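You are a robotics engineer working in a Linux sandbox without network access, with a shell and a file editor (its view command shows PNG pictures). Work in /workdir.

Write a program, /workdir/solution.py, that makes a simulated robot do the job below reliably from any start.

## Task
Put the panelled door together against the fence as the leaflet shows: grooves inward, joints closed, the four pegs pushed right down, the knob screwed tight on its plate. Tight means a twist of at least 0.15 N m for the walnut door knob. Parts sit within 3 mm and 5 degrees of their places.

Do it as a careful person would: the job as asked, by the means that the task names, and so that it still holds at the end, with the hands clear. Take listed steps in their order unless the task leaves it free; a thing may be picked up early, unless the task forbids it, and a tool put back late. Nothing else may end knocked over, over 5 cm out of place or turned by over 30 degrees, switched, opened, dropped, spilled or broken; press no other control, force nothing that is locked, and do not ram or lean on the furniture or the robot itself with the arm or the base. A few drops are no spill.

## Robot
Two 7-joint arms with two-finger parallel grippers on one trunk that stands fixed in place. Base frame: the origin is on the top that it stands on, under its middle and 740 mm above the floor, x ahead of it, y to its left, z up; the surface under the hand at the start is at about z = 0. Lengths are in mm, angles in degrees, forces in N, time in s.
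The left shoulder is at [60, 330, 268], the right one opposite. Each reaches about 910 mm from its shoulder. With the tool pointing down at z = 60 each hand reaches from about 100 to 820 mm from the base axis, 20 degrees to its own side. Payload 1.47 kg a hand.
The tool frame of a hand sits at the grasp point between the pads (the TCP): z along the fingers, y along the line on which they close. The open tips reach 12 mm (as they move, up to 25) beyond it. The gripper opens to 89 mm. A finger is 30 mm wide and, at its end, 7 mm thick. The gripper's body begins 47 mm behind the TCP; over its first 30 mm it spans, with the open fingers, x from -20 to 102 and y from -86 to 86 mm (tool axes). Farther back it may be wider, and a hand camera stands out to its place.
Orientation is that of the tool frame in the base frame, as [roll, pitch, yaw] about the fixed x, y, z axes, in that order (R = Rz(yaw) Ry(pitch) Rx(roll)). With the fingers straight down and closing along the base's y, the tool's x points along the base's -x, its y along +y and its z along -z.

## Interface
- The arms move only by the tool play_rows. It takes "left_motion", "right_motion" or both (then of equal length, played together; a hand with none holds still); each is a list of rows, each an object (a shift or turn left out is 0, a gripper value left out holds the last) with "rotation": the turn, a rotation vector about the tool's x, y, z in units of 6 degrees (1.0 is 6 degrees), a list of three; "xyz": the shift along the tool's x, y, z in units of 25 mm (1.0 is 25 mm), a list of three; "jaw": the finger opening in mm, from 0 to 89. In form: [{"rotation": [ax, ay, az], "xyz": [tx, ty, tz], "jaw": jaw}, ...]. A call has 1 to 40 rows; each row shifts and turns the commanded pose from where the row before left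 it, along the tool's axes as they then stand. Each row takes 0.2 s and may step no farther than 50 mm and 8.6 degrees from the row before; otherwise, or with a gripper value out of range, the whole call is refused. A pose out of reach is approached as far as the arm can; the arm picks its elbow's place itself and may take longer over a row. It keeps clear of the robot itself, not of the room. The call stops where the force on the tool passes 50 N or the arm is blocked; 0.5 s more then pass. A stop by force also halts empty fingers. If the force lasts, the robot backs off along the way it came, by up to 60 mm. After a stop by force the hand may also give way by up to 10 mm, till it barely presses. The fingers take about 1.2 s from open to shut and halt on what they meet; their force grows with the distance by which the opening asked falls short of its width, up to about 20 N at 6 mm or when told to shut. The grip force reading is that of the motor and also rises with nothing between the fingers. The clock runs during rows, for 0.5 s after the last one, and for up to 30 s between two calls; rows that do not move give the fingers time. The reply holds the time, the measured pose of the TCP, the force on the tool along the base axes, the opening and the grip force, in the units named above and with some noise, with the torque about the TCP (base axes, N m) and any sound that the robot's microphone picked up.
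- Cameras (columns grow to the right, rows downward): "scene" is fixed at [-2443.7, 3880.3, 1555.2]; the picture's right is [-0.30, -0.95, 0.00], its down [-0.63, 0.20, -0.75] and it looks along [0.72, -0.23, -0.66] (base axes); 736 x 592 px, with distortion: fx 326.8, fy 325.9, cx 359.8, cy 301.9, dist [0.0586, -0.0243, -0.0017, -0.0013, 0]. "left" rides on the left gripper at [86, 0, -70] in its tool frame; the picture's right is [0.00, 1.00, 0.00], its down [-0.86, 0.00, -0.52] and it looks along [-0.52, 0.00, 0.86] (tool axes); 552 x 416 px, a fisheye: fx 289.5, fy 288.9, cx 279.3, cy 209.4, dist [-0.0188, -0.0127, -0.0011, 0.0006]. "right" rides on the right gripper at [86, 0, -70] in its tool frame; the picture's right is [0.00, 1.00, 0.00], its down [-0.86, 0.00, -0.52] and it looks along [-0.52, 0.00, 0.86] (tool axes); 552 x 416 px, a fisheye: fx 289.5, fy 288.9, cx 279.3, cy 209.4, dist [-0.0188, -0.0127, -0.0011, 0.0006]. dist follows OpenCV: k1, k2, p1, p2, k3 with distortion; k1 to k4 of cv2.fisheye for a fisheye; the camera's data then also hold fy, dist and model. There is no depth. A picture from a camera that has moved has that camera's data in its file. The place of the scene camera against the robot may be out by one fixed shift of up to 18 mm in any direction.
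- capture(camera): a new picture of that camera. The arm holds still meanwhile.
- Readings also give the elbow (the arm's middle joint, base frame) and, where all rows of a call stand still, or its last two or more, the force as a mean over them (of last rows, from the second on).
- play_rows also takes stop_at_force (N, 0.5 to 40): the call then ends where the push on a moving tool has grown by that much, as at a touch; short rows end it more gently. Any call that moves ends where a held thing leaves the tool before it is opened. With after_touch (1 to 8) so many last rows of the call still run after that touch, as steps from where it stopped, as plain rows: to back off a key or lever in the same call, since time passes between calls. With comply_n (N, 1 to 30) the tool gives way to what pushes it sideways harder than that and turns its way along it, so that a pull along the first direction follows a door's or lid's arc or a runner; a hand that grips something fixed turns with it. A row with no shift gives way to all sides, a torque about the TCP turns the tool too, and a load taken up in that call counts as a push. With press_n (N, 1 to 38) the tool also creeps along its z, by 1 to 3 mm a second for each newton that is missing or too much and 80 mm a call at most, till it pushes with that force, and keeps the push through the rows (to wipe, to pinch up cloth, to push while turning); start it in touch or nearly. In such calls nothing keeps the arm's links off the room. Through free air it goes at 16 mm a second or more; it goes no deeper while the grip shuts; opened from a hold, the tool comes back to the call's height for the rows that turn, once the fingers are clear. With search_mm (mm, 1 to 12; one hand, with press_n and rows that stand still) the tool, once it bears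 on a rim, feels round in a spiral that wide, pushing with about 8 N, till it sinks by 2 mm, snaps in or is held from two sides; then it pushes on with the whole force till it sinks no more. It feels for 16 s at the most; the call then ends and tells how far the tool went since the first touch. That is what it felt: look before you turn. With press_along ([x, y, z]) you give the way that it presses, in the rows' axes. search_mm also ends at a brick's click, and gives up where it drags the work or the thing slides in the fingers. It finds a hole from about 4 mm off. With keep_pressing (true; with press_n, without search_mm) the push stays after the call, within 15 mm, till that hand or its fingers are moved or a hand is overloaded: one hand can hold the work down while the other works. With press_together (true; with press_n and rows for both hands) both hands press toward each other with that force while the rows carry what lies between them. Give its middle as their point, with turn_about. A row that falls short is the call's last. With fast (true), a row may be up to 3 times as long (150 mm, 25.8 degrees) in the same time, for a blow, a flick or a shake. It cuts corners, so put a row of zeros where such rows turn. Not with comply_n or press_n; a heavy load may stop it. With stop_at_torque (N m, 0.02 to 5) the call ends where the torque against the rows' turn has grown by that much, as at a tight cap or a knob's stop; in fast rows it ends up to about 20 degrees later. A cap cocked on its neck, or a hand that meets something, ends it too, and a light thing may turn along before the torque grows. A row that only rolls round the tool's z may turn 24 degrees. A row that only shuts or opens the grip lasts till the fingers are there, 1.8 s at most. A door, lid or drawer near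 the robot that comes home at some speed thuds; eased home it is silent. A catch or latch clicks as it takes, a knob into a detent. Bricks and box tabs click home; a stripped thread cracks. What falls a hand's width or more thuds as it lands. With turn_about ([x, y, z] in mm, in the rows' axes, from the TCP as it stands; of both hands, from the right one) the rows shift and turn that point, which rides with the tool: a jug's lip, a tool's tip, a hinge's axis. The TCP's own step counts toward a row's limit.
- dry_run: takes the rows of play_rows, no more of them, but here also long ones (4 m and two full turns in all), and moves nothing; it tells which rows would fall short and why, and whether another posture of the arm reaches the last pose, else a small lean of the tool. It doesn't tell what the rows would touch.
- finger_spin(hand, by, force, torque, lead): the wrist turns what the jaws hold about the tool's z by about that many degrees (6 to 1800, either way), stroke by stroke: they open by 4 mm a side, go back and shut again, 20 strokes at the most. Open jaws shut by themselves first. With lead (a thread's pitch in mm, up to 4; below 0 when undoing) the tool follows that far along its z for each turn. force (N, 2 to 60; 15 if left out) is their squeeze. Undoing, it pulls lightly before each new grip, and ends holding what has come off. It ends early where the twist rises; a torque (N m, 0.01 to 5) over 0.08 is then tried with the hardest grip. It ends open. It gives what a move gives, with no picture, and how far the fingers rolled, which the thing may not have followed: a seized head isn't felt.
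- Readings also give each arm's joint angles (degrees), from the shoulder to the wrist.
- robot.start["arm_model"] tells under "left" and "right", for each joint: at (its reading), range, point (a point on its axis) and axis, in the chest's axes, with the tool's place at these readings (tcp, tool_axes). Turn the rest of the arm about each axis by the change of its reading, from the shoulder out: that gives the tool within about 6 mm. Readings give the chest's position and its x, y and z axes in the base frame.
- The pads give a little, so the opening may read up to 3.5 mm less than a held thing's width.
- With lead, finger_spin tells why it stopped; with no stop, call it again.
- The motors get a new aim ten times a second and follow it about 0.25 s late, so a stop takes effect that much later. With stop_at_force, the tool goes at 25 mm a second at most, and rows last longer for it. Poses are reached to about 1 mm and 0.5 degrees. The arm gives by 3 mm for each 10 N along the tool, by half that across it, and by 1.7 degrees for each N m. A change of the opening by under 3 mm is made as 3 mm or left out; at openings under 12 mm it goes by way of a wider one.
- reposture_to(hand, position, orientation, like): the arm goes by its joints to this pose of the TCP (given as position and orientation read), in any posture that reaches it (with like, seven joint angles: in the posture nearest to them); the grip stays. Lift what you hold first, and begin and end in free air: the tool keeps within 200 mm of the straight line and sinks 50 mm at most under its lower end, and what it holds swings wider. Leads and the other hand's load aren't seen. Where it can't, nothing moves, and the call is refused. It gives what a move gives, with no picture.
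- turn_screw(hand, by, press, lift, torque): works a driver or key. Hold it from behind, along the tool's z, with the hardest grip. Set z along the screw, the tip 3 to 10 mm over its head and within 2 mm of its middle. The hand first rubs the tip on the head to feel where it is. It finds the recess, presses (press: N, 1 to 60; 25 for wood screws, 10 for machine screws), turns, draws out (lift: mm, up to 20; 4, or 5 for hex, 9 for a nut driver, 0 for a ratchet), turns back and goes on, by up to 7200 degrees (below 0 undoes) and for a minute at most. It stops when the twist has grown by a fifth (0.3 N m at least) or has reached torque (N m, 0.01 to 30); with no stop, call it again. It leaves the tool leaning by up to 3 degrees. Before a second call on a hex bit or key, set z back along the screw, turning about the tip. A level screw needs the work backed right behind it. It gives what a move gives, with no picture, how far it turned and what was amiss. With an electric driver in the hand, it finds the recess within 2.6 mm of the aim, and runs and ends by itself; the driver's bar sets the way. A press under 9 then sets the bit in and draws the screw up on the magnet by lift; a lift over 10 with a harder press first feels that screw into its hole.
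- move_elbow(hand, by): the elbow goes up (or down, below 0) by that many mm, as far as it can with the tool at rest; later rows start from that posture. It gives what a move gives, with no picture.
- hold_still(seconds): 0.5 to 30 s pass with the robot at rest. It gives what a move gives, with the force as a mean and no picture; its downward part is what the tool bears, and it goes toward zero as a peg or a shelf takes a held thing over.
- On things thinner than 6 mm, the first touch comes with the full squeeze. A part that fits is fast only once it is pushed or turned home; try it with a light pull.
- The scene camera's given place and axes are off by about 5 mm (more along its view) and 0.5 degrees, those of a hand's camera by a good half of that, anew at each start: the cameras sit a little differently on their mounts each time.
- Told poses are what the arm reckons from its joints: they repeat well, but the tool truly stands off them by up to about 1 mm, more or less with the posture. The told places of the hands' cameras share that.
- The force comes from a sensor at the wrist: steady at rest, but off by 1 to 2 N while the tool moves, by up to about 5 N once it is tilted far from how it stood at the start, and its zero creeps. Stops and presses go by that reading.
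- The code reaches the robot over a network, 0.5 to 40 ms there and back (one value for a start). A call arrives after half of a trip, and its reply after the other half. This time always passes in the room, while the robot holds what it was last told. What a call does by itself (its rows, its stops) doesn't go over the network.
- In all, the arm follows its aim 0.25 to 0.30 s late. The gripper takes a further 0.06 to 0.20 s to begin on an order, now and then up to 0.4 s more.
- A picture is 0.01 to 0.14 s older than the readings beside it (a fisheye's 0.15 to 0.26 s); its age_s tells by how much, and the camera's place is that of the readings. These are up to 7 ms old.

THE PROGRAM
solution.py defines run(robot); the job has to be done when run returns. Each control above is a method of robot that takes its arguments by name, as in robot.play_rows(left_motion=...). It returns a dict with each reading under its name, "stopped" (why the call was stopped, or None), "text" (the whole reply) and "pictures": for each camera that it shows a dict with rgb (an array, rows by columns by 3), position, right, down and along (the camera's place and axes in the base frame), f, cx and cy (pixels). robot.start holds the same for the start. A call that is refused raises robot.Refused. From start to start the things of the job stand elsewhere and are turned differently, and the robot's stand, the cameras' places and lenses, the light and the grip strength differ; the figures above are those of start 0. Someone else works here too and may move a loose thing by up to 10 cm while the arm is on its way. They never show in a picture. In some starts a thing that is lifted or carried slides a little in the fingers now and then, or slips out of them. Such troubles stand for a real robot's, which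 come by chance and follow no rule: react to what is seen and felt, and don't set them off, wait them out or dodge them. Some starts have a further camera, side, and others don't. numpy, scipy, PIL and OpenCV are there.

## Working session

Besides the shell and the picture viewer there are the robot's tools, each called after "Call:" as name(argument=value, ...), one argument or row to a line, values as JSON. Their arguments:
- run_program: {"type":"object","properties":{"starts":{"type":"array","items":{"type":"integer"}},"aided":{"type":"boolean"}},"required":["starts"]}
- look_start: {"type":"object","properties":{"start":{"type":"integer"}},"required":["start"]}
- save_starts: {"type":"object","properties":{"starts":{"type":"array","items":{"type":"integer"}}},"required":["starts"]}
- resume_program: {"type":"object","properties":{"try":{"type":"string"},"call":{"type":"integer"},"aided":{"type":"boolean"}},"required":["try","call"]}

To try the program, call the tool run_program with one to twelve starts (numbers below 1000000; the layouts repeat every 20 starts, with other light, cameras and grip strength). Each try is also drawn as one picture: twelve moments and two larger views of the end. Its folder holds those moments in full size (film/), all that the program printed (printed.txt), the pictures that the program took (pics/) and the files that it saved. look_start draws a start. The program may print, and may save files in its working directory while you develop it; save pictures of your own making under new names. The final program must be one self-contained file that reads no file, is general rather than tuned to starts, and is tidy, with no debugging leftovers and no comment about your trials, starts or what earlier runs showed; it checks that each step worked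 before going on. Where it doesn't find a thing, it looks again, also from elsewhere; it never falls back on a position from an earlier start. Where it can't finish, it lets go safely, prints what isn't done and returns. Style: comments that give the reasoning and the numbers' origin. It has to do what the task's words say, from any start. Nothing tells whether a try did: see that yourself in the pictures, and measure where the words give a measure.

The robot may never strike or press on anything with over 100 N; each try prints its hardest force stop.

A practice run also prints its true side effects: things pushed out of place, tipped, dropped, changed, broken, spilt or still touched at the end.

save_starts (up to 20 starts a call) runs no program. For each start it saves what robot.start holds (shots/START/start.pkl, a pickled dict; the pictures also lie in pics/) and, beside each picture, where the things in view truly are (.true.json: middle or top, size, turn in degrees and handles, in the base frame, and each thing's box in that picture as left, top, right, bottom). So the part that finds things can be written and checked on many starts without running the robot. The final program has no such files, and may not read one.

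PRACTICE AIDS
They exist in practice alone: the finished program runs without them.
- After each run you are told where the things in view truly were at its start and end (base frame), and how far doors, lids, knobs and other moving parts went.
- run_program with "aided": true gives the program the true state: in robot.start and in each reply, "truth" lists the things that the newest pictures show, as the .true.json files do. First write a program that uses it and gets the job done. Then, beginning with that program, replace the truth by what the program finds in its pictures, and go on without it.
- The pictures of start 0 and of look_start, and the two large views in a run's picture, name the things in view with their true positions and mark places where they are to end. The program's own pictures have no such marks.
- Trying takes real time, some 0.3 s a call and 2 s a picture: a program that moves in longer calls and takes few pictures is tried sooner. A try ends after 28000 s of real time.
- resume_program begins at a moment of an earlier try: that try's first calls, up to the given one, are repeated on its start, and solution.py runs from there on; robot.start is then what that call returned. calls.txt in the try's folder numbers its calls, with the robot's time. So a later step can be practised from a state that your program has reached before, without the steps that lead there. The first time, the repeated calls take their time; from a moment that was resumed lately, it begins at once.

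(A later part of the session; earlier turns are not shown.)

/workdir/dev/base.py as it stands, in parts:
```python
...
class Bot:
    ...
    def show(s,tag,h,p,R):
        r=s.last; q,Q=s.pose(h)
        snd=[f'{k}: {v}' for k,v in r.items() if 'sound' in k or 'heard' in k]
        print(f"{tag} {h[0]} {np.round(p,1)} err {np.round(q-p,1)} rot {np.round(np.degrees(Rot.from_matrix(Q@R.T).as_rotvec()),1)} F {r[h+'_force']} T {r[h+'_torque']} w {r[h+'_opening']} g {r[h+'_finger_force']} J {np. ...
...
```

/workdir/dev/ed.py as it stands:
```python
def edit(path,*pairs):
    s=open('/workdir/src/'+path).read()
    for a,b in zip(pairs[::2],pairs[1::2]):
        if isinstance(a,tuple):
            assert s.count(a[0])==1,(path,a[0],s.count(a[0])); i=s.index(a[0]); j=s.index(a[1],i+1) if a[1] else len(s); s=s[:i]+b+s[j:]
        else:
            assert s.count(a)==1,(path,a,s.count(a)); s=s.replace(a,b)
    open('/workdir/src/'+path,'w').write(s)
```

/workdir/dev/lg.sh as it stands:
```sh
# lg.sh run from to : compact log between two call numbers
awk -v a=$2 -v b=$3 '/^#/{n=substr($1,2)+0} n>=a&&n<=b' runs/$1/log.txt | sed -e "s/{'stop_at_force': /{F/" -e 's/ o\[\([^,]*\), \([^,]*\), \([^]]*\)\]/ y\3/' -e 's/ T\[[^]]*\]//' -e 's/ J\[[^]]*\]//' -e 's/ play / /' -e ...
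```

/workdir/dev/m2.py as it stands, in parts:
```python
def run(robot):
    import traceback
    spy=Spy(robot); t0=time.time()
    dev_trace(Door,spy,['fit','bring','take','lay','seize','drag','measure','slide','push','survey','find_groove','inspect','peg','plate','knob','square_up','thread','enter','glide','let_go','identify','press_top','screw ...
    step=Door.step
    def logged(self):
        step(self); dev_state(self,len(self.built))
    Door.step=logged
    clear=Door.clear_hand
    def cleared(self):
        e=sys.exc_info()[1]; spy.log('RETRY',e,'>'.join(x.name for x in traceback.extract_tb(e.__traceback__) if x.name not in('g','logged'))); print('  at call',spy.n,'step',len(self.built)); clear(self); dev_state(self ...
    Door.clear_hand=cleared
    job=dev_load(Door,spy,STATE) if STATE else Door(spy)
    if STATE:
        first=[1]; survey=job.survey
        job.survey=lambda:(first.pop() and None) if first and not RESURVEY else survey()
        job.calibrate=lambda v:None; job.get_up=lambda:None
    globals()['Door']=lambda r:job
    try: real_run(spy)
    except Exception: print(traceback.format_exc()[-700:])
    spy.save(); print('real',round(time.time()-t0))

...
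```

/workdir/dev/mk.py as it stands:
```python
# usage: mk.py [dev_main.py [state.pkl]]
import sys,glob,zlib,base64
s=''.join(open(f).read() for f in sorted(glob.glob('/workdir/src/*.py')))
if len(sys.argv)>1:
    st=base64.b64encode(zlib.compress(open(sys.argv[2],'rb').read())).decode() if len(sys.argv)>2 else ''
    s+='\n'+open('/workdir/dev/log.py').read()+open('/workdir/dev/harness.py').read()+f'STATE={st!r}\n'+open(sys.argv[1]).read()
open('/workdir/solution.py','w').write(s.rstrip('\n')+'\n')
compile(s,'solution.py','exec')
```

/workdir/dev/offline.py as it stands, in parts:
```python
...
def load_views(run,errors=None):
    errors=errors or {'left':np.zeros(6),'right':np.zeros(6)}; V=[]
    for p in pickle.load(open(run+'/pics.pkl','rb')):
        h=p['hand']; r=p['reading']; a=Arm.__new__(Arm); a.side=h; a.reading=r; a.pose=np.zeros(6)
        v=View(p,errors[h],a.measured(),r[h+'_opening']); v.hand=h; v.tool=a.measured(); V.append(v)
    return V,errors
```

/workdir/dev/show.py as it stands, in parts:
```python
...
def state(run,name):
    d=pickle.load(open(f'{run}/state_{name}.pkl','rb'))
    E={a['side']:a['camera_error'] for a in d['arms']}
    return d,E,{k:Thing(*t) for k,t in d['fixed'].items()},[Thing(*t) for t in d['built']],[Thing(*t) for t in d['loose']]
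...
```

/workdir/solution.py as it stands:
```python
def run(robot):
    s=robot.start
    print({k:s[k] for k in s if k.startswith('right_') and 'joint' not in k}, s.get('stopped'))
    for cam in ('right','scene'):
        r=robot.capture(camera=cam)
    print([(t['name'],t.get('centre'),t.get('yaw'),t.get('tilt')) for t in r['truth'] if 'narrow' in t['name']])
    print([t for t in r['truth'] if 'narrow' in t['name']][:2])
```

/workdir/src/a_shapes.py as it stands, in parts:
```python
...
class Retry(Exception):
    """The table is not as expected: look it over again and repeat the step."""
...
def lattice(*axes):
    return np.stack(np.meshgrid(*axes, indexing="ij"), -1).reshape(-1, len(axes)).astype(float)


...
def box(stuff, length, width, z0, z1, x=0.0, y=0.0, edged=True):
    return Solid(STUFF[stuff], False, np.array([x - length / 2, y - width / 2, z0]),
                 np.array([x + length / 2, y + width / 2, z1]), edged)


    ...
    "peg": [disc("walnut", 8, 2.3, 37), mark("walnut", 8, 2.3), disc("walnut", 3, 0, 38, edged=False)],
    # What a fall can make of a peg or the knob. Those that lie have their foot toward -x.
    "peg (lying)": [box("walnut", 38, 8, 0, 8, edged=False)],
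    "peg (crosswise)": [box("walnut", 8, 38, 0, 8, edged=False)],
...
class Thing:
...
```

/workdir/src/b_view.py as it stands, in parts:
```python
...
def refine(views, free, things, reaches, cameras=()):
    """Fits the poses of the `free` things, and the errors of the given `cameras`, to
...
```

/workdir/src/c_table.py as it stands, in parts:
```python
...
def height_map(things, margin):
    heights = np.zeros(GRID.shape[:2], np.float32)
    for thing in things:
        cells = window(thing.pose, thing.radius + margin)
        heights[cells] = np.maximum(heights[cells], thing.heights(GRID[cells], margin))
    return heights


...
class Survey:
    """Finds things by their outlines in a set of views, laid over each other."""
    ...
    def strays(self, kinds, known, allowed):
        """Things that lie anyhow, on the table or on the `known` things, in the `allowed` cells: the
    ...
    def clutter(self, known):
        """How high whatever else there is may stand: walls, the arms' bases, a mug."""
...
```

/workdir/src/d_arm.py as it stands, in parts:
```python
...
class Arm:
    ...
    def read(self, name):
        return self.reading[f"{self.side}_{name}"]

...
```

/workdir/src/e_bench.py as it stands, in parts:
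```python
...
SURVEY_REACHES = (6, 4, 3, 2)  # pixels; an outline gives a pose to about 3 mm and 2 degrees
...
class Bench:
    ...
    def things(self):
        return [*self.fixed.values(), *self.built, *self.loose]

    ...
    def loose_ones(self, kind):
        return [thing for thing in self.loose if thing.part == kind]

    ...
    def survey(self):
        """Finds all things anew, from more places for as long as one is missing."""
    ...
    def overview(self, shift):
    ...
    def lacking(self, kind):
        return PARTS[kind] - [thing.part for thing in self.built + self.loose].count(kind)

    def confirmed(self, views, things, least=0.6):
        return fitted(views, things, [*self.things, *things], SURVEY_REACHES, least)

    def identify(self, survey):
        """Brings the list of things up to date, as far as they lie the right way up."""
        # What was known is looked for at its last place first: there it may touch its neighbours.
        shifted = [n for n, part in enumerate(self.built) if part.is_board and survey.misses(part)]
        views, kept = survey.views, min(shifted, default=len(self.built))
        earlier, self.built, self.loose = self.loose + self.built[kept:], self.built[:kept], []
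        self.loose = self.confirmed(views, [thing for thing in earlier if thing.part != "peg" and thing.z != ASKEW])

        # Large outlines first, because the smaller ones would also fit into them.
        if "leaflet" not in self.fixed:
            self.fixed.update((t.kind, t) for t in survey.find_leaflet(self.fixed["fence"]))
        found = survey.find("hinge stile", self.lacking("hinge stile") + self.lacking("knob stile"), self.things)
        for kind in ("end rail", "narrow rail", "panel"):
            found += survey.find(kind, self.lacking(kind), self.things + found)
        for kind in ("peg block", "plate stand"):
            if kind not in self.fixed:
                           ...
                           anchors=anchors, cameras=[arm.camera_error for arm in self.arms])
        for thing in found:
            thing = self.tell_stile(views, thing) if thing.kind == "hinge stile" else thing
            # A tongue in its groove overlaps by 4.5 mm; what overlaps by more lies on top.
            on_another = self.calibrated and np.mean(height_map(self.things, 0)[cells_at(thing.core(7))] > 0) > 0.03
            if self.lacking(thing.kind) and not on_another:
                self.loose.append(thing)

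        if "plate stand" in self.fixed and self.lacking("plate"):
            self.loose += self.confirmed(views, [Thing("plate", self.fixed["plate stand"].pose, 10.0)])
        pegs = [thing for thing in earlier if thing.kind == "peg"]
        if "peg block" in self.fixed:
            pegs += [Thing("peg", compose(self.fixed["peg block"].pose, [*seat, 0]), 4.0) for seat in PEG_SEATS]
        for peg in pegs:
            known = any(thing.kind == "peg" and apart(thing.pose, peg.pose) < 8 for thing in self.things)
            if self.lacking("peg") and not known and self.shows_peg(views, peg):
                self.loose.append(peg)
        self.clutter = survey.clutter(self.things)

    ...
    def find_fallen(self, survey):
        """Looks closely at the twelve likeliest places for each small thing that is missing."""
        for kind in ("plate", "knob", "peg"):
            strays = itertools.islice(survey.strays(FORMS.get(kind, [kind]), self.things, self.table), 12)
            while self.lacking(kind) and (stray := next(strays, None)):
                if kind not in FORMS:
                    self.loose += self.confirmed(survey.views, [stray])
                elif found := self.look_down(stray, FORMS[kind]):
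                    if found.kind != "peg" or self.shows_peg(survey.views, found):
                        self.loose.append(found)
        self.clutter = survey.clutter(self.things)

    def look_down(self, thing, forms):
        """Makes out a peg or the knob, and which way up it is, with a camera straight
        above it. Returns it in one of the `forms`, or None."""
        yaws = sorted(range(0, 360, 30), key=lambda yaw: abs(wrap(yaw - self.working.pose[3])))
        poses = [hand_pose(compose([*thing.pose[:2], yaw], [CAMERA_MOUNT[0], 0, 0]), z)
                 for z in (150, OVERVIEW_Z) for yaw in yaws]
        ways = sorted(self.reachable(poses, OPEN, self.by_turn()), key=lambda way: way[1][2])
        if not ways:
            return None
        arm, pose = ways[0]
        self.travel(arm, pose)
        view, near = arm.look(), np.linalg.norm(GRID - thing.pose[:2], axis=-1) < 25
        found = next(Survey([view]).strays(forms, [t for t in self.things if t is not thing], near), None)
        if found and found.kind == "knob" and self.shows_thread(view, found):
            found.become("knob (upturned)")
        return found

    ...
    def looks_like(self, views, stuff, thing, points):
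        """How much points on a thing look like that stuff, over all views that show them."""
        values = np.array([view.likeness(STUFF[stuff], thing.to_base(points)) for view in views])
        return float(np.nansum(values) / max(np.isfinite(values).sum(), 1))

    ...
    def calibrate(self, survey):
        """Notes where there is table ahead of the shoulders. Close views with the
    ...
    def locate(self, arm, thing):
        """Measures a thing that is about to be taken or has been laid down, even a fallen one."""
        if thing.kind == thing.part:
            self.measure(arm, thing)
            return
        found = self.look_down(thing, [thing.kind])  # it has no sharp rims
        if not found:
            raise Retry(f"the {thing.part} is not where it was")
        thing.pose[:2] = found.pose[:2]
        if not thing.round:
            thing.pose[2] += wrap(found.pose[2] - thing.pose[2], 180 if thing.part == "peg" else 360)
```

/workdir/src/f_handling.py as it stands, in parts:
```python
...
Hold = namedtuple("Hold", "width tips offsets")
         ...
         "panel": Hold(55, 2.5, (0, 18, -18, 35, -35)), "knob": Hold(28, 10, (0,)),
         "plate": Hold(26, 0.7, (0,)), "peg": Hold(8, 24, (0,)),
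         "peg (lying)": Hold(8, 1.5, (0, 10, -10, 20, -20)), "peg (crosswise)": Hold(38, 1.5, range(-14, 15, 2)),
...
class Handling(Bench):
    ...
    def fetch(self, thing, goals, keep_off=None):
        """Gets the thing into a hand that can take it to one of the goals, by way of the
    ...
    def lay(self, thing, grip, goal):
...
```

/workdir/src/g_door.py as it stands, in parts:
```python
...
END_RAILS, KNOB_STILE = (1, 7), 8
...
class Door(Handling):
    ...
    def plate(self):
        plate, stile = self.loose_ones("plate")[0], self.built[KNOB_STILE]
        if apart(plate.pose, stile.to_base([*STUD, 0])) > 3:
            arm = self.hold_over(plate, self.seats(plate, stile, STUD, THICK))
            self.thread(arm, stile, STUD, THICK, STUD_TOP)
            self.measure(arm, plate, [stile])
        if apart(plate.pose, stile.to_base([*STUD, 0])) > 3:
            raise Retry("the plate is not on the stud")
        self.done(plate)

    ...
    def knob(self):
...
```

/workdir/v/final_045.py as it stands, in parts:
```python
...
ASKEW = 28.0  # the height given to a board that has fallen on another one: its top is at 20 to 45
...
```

```bash
cd /workdir && cat > v/ed1.py <<'EOF'
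import sys; sys.path.insert(0,'dev')
from ed import edit
edit('a_shapes.py',
'''    # What a fall can make of a peg or the knob. Those that lie have their foot toward -x.
''','''    # What a fall or a knock can make of the small things. Those that lie have their foot toward -x.
    "plate (tipped)": [box("brass", 8, 26, 0, 26, edged=False)],
''')
edit('e_bench.py',
'''                        self.loose.append(found)
        self.clutter = survey.clutter(self.things)
''','''                        self.loose.append(found)
        if self.lacking("plate"):
            # It may lean on something or stand on its rim. Nothing else that large is brass but the hinges.
            no_hinge = height_map([thing for thing in self.things if thing.kind == "hinge stile"], 8) == 0
            self.loose += itertools.islice(survey.strays(["plate (tipped)"], self.things, self.table * no_hinge), 1)
        self.clutter = survey.clutter(self.things)
''',
'''        """Makes out a peg or the knob, and which way up it is, with a camera straight
''','''        """Makes out a small thing, and which way up it is, with a camera straight
''',
'''180 if thing.part == "peg" else 360)''','''360 if thing.part == "knob" else 180)''')
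edit('f_handling.py',
'''"plate": Hold(26, 0.7, (0,)), "peg"''','''"plate": Hold(26, 0.7, (0,)), "plate (tipped)": Hold(26, 1.5, (0,)), "peg"''')
edit('g_door.py',
'''        plate, stile = self.loose_ones("plate")[0], self.built[KNOB_STILE]
''','''        plate, stile = self.loose_ones("plate")[0], self.built[KNOB_STILE]
        if plate.kind == "plate (tipped)":
            # It stays on its rim only within 9 degrees of upright: put down aslant in the open, it lies flat.
            grip, spot = self.fetch(plate, [], Thing("site", self.fence))
            self.lay(plate, grip._replace(lean=20), spot)
            raise Retry("the plate was tipped")
''')
EOF
python3 v/ed1.py; awk 'length>120' src/*.py
python3 - <<'EOF'
s=open('/workdir/dev/m2.py').read()
s=s.replace("""    globals()['Door']=lambda r:job
""","""    for a in job.arms: a.camera_error[:]=0
    views=job.overview(np.zeros(3)); low=[t for t in job.things if t.kind not in('leaflet','peg','plate')]
    refine(views,low,job.things,SURVEY_REACHES,[a.camera_error for a in job.arms])
    Door.calibrate(job,Survey(views)); print([a.camera_error.round(2) for a in job.arms],job.fence)
    globals()['Door']=lambda r:job
""")
open('/workdir/dev/m5.py','w').write(s)
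EOF
python3 dev/mk.py dev/m5.py runs/041_start119/state_13.pkl
```

```text
(no output)
```

Call:
resume_program(
  try="046_start139",
  call=462,
  aided=true,
)

```text
start 139: the program ran to its end; ended at 1310 s after 143 calls; force stops 0; side effects: none; picture: runs/048_start139/film.png
truly, at the start (base frame, mm): hinge stile middle [368.0, 61.0, 9.0], turned 5.0 degrees; knob stile middle [353.0, 164.0, 14.0], turned 2.0 degrees; end rail middle [335.0, 241.0, 9.0], turned -15.0 degrees; narrow rail middle [400.0, -116.0, 9.0], turned 38.0 degrees; end rail middle [403.0, 387.0, 9.0], turned 77.0 degrees; narrow rail middle [546.0, -444.0, 9.0], turned 60.0 degrees; maple panel middle [202.0, -248.0, 9.0], turned -104.0 degrees; maple panel middle [318.0, -449.0, 9.0], turned 38.0 degrees; maple panel middle [368.0, -624.0, 9.0], turned -175.0 degrees; walnut peg middle [458.0, 287.0, 23.0], turned -90.0 degrees; walnut peg middle [502.0, 287.0, 23.0], turned -90.0 degrees; walnut peg middle [458.0, 243.0, 23.0], turned -90.0 degrees; walnut peg middle [502.0, 243.0, 23.0], turned -90.0 degrees; brass knob plate middle [425.0, -510.0, 12.0], turned -90.0 degrees; walnut door knob middle [437.0, -418.0, 14.0], turned 75.0 degrees; door leaflet middle [631.0, -149.0, 133.0], turned -94.0 degrees
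truly, at the end (base frame, mm): hinge stile middle [472.0, -110.0, 9.0], turned 90.0 degrees; knob stile middle [328.0, -111.0, 14.0], turned -90.0 degrees; end rail middle [400.0, 2.0, 9.0], turned -180.0 degrees; narrow rail middle [400.0, -75.0, 9.0], turned 0.0 degrees; end rail middle [400.0, -223.0, 9.0], turned 0.0 degrees; narrow rail middle [400.0, -146.0, 9.0], turned -180.0 degrees; maple panel middle [400.0, -39.0, 9.0], turned 1.0 degrees; maple panel middle [401.0, -110.0, 9.0], turned 1.0 degrees; maple panel middle [400.0, -182.0, 9.0], turned -180.0 degrees; walnut peg middle [468.0, 3.0, 19.0], turned -135.0 degrees; walnut peg middle [332.0, 2.0, 19.0], turned -105.0 degrees; walnut peg middle [469.0, -223.0, 19.0], turned -135.0 degrees; walnut peg middle [332.0, -224.0, 19.0], turned -74.0 degrees; brass knob plate middle [326.0, -111.0, 20.0], turned -44.0 degrees; walnut door knob middle [325.0, -111.0, 36.0], turned -94.0 degrees; door leaflet middle [631.0, -149.0, 133.0], turned -94.0 degrees
[array([ 0.44,  0.56, -1.8 , -0.03, -0.41, -0.12]), array([ 1.68, -1.47, -2.13,  0.12,  0.18,  0.08])] [ 490.45 -109.7     0.09]
Looking again: the plate was tipped.
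  at call 66 step 13
The door is together.
real 756
```

```bash
cd /workdir && W=150 sh dev/lg.sh 048_start139 52 68 x | tail -42; python3 dev/mk.py dev/m5.py runs/041_start119/state_13.pkl
```

```text
#52 l t1008.2 p[388.6,418.0,429.9] y15.2 F[-0.3,-0.1,0.4] w88.9 g0.0 
#53 r t1010.2 p[388.2,-241.7,320.2] y14.8 F[0.7,-0.7,1.4] w88.4 g0.1 
#54 r t1015.4 p[428.9,-518.2,74.9] y-95.0 F[0.5,-0.4,1.4] w36.4 g0.1 
> look_down plate (tipped)[ 428. -518. 85.]z4 ..
#55 r t1017.5 p[428.6,-431.2,150.4] y-89.9 F[0.5,-0.5,1.3] w36.4 g0.1 
#56 cap right -> pic 20
< plate (tipped)[ 426. -518. 85.]z4
> seize plate (tipped)[ 426. -518. 85.]z4 G(right,0.0,0)
#57 r t1020.4 p[426.6,-517.8,75.0] y-95.0 F[0.5,-0.5,1.5] w36.4 g0.1 
#58 r {F8.0} t1023.0 p[425.9,-518.3,30.5] y-95.0 F[0.5,-0.4,1.4] w36.4 g0.1 
#59 r t1024.3 p[425.9,-518.3,30.4] y-95.0 F[0.5,-0.4,1.4] w25.2 g27.5 
#60 r t1025.3 p[425.5,-518.0,62.5] y-94.9 F[0.3,-0.4,1.4] w25.2 g27.6 
> lay plate (tipped)[ 425.7 -517.8 85. ]z36 G(right,-0.3,0) plate (tipped)[ 431.1 -559.8 90.1]
#61 r t1027.3 p[431.7,-551.6,61.9] y-89.7 F[0.6,-0.5,1.2] w25.2 g28.0 
#62 r {F10.0} t1029.3 p[431.4,-551.4,30.0] y-89.7 F[0.6,-0.7,1.2] w25.2 g27.7 
#63 r t1030.5 p[431.4,-551.4,30.0] y-89.7 F[0.6,-0.6,1.4] w37.2 g0.0 
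#64 r t1032.0 p[431.4,-551.4,74.5] y-89.7 F[0.6,-0.4,1.3] w37.2 g0.1 
> look_down plate (tipped)[ 431.3 -551.1 90.2] ..
#65 r t1034.3 p[431.0,-464.8,149.1] y-90.1 F[0.3,-0.6,1.3] w37.2 g0.1 
#66 cap right -> pic 21
< plate (tipped)[ 432. -550. 0.]
RETRY the plate was tipped build>step>plate
> let_go
=== state r66 after call 66
> survey
#67 r t1039.6 p[388.5,-241.3,319.7] y14.8 F[0.6,-0.4,1.3] w37.2 g0.0 
#68 r t1041.0 p[400.2,-169.6,319.8] y0.2 F[0.5,-0.4,1.2] w88.9 g0.0 
```

Call:
resume_program(
  try="046_start139",
  call=449,
  aided=true,
)

```text
start 139: the program ran to its end; ended at 1360 s after 184 calls; force stops 0; side effects: none; picture: runs/049_start139/film.png
truly, at the start (base frame, mm): hinge stile middle [368.0, 61.0, 9.0], turned 5.0 degrees; knob stile middle [353.0, 164.0, 14.0], turned 2.0 degrees; end rail middle [335.0, 241.0, 9.0], turned -15.0 degrees; narrow rail middle [400.0, -116.0, 9.0], turned 38.0 degrees; end rail middle [403.0, 387.0, 9.0], turned 77.0 degrees; narrow rail middle [546.0, -444.0, 9.0], turned 60.0 degrees; maple panel middle [202.0, -248.0, 9.0], turned -104.0 degrees; maple panel middle [318.0, -449.0, 9.0], turned 38.0 degrees; maple panel middle [368.0, -624.0, 9.0], turned -175.0 degrees; walnut peg middle [458.0, 287.0, 23.0], turned -90.0 degrees; walnut peg middle [502.0, 287.0, 23.0], turned -90.0 degrees; walnut peg middle [458.0, 243.0, 23.0], turned -90.0 degrees; walnut peg middle [502.0, 243.0, 23.0], turned -90.0 degrees; brass knob plate middle [425.0, -510.0, 12.0], turned -90.0 degrees; walnut door knob middle [437.0, -418.0, 14.0], turned 75.0 degrees; door leaflet middle [631.0, -149.0, 133.0], turned -94.0 degrees
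truly, at the end (base frame, mm): hinge stile middle [472.0, -110.0, 9.0], turned 90.0 degrees; knob stile middle [328.0, -110.0, 14.0], turned -90.0 degrees; end rail middle [400.0, 2.0, 9.0], turned -180.0 degrees; narrow rail middle [400.0, -74.0, 9.0], turned 0.0 degrees; end rail middle [400.0, -223.0, 9.0], turned 0.0 degrees; narrow rail middle [400.0, -146.0, 9.0], turned -180.0 degrees; maple panel middle [400.0, -39.0, 9.0], turned 0.0 degrees; maple panel middle [400.0, -110.0, 9.0], turned 0.0 degrees; maple panel middle [400.0, -182.0, 9.0], turned -180.0 degrees; walnut peg middle [468.0, 3.0, 19.0], turned -135.0 degrees; walnut peg middle [332.0, 2.0, 19.0], turned -105.0 degrees; walnut peg middle [332.0, -224.0, 19.0], turned -74.0 degrees; brass knob plate middle [326.0, -110.0, 20.0], turned -43.0 degrees; walnut door knob middle [325.0, -110.0, 36.0], turned -100.0 degrees; door leaflet middle [631.0, -149.0, 133.0], turned -94.0 degrees
[array([ 0.15,  0.86, -1.77, -0.08, -0.43, -0.16]), array([ 2.06, -1.33, -2.18,  0.1 ,  0.26,  0.05])] [ 490.53 -109.84    0.05]
Looking again: the plate was tipped.
  at call 71 step 13
Looking again: the plate is not in the fingers.
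  at call 100 step 13
The door is together.
real 1026
```

```bash
cd /workdir; W=150 sh dev/lg.sh 049_start139 92 101 x | tail -22; cat > v/t.py <<'EOF'
exec(open('/workdir/dev/show.py').read())
P=pickle.load(open('runs/049_start139/pics.pkl','rb')); last=None
for p in P:
    t=[(t['centre'],t['yaw'],t['tilt']) for t in p['truth'] if 'plate' in t['name']]
    if t and t!=last: print(p['n'],t); last=t
    if 85<p['n']<112: print('   pic',p['n'],t)
EOF
python3 v/t.py
```

```text
#92 l t1057.0 p[388.6,418.8,430.2] y14.8 F[-0.1,-0.2,0.7] w88.9 g0.1 
#93 r t1059.0 p[388.3,-241.5,319.5] y15.0 F[0.4,-0.5,1.1] w88.4 g0.0 
#94 r t1063.2 p[428.2,-504.4,75.2] y-59.4 F[0.6,-0.4,1.2] w35.9 g0.0 
#95 cap right -> pic 29
#96 r t1064.4 p[427.8,-504.4,105.7] y-59.8 F[0.5,-0.4,1.2] w35.9 g0.0 
#97 cap right -> pic 30
< plate[ 426. -510.7 0.4]z10
> seize plate[ 426. -510.7 0.4]z10 G(right,0.0,120)
#98 r t1066.1 p[426.2,-510.4,74.4] y-59.7 F[0.6,-0.5,1.3] w35.9 g0.0 
#99 r {F8.0} t1068.5 p[425.9,-510.6,36.3] y-59.6 F[0.5,-0.4,1.3] w35.9 g0.1 
#100 r t1069.8 p[425.6,-510.7,36.2] y-59.6 F[-0.1,-0.8,1.2] w5.7 g28.0 
RETRY the plate is not in the fingers build>step>plate>hold_over>fetch>take>seize>check_hold
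> let_go
#101 r t1071.4 p[425.6,-510.7,36.1] y-59.6 F[0.6,-0.3,1.3] w13.3 g0.0 
5 [([424.0, -519.0, 13.0], -99.0, 42)]
71 [([431.0, -554.0, 2.0], -103.0, 0)]
   pic 86 [([431.0, -554.0, 2.0], -103.0, 0)]
   pic 89 [([431.0, -554.0, 2.0], -103.0, 0)]
   pic 91 [([431.0, -554.0, 2.0], -103.0, 0)]
   pic 95 [([431.0, -554.0, 2.0], -103.0, 0)]
   pic 97 [([431.0, -554.0, 2.0], -103.0, 0)]
   pic 106 [([431.0, -554.0, 2.0], -103.0, 0)]
   pic 109 [([431.0, -554.0, 2.0], -103.0, 0)]
   pic 111 [([431.0, -554.0, 2.0], -103.0, 0)]
133 [([325.0, -112.0, 58.0], -43.0, 0)]
148 [([324.0, -111.0, 20.0], -43.0, 0)]
169 [([323.0, -112.0, 20.0], -42.0, 0)]
181 [([326.0, -110.0, 20.0], -43.0, 0)]
```

```bash
cd /workdir && cat > v/t.py <<'EOF'
exec(open('/workdir/dev/show.py').read())
import glob,os
ring=lattice([-6,6],[-6,6],[4.5])
def val(V,pose):
    t=Thing('plate',pose,10.)
    return round(Bench.looks_like(None,V,'brass',t,ring),2)
out=[]
for run in sorted(glob.glob('runs/0[234]*')):
    if not os.path.exists(run+'/state_1.pkl') or not os.path.exists(run+'/pics.pkl'): continue
    try:
        d,E,fixed,built,loose=state(run,1); V=load_views(run,E)[0][:7]
        out.append((val(V,fixed['plate stand'].pose),run[5:]))
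    except Exception as e: pass
print(len(out),sorted(out)[:8],np.median([o[0] for o in out]))
for run,st,lo,hi in (('runs/049_start139','r71',72,92),('runs/043_start114','r27',0,20),('runs/048_start139','r66',67,88),('runs/049_start139','r71',30,52)):
    d,E,fixed,built,loose=state(run,st); V=[v for v in load_views(run,E)[0] if lo<v.picture['n']<hi]
    print(run,len(V),val(V,fixed['plate stand'].pose))
EOF
time python3 v/t.py
```

```text
45 [(0.84, '029_start63'), (0.85, '041_start112'), (0.86, '031_start87'), (0.86, '031_start89'), (0.87, '041_start117'), (0.88, '031_start83'), (0.89, '031_start97'), (0.9, '030_start76')] 0.94
runs/049_start139 7 0.0
runs/043_start114 7 0.0
runs/048_start139 7 0.0
runs/049_start139 8 0.28
real	0m51.840s
user	0m39.705s
sys	0m12.156s
```

```bash
cd /workdir && cat > v/ed1.py <<'EOF'
import sys; sys.path.insert(0,'dev')
from ed import edit
edit('e_bench.py',
'''        self.loose = self.confirmed(views, [thing for thing in earlier if thing.part != "peg" and thing.z != ASKEW])
''','''        self.loose = self.confirmed(views, [t for t in earlier if t.part not in ("peg", "plate") and t.z != ASKEW])
''',
'''        if "plate stand" in self.fixed and self.lacking("plate"):
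            self.loose += self.confirmed(views, [Thing("plate", self.fixed["plate stand"].pose, 10.0)])
''','''        plates = [thing for thing in earlier if thing.kind == "plate"]
        if "plate stand" in self.fixed:
            plates.append(Thing("plate", self.fixed["plate stand"].pose, 10.0))
        for plate in plates:
            # The empty stand has rims much like the plate's, but scores 0 for brass, against 0.9.
            if self.lacking("plate") and self.looks_like(views, "brass", plate, lattice([-6, 6], [-6, 6], [4.5])) > 0.5:
                self.loose += self.confirmed(views, [plate])
''')
EOF
python3 v/ed1.py; awk 'length>120' src/*.py; python3 dev/mk.py; cp solution.py v/final_050.py; diff v/final_045.py solution.py
```

```text
130c130,131
<     # What a fall can make of a peg or the knob. Those that lie have their foot toward -x.
---
>     # What a fall or a knock can make of the small things. Those that lie have their foot toward -x.
>     "plate (tipped)": [box("brass", 8, 26, 0, 26, edged=False)],
991c992
<         self.loose = self.confirmed(views, [thing for thing in earlier if thing.part != "peg" and thing.z != ASKEW])
---
>         self.loose = self.confirmed(views, [t for t in earlier if t.part not in ("peg", "plate") and t.z != ASKEW])
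1016,1017c1017,1023
<         if "plate stand" in self.fixed and self.lacking("plate"):
<             self.loose += self.confirmed(views, [Thing("plate", self.fixed["plate stand"].pose, 10.0)])
---
>         plates = [thing for thing in earlier if thing.kind == "plate"]
>         if "plate stand" in self.fixed:
>             plates.append(Thing("plate", self.fixed["plate stand"].pose, 10.0))
>         for plate in plates:
>             # The empty stand has rims much like the plate's, but scores 0 for brass, against 0.9.
>             if self.lacking("plate") and self.looks_like(views, "brass", plate, lattice([-6, 6], [-6, 6], [4.5])) > 0.5:
>                 self.loose += self.confirmed(views, [plate])
1048a1055,1058
>         if self.lacking("plate"):
>             # It may lean on something or stand on its rim. Nothing else that large is brass but the hinges.
>             no_hinge = height_map([thing for thing in self.things if thing.kind == "hinge stile"], 8) == 0
>             self.loose += itertools.islice(survey.strays(["plate (tipped)"], self.things, self.table * no_hinge), 1)
1052c1062
<         """Makes out a peg or the knob, and which way up it is, with a camera straight
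---
>         """Makes out a small thing, and which way up it is, with a camera straight
1138c1148
<             thing.pose[2] += wrap(found.pose[2] - thing.pose[2], 180 if thing.part == "peg" else 360)
---
>             thing.pose[2] += wrap(found.pose[2] - thing.pose[2], 360 if thing.part == "knob" else 180)
1151c1161
<          "plate": Hold(26, 0.7, (0,)), "peg": Hold(8, 24, (0,)),
---
>          "plate": Hold(26, 0.7, (0,)), "plate (tipped)": Hold(26, 1.5, (0,)), "peg": Hold(8, 24, (0,)),
1792a1803,1807
>         if plate.kind == "plate (tipped)":
>             # It stays on its rim only within 9 degrees of upright: put down aslant in the open, it lies flat.
>             grip, spot = self.fetch(plate, [], Thing("site", self.fence))
>             self.lay(plate, grip._replace(lean=20), spot)
>             raise Retry("the plate was tipped")
```

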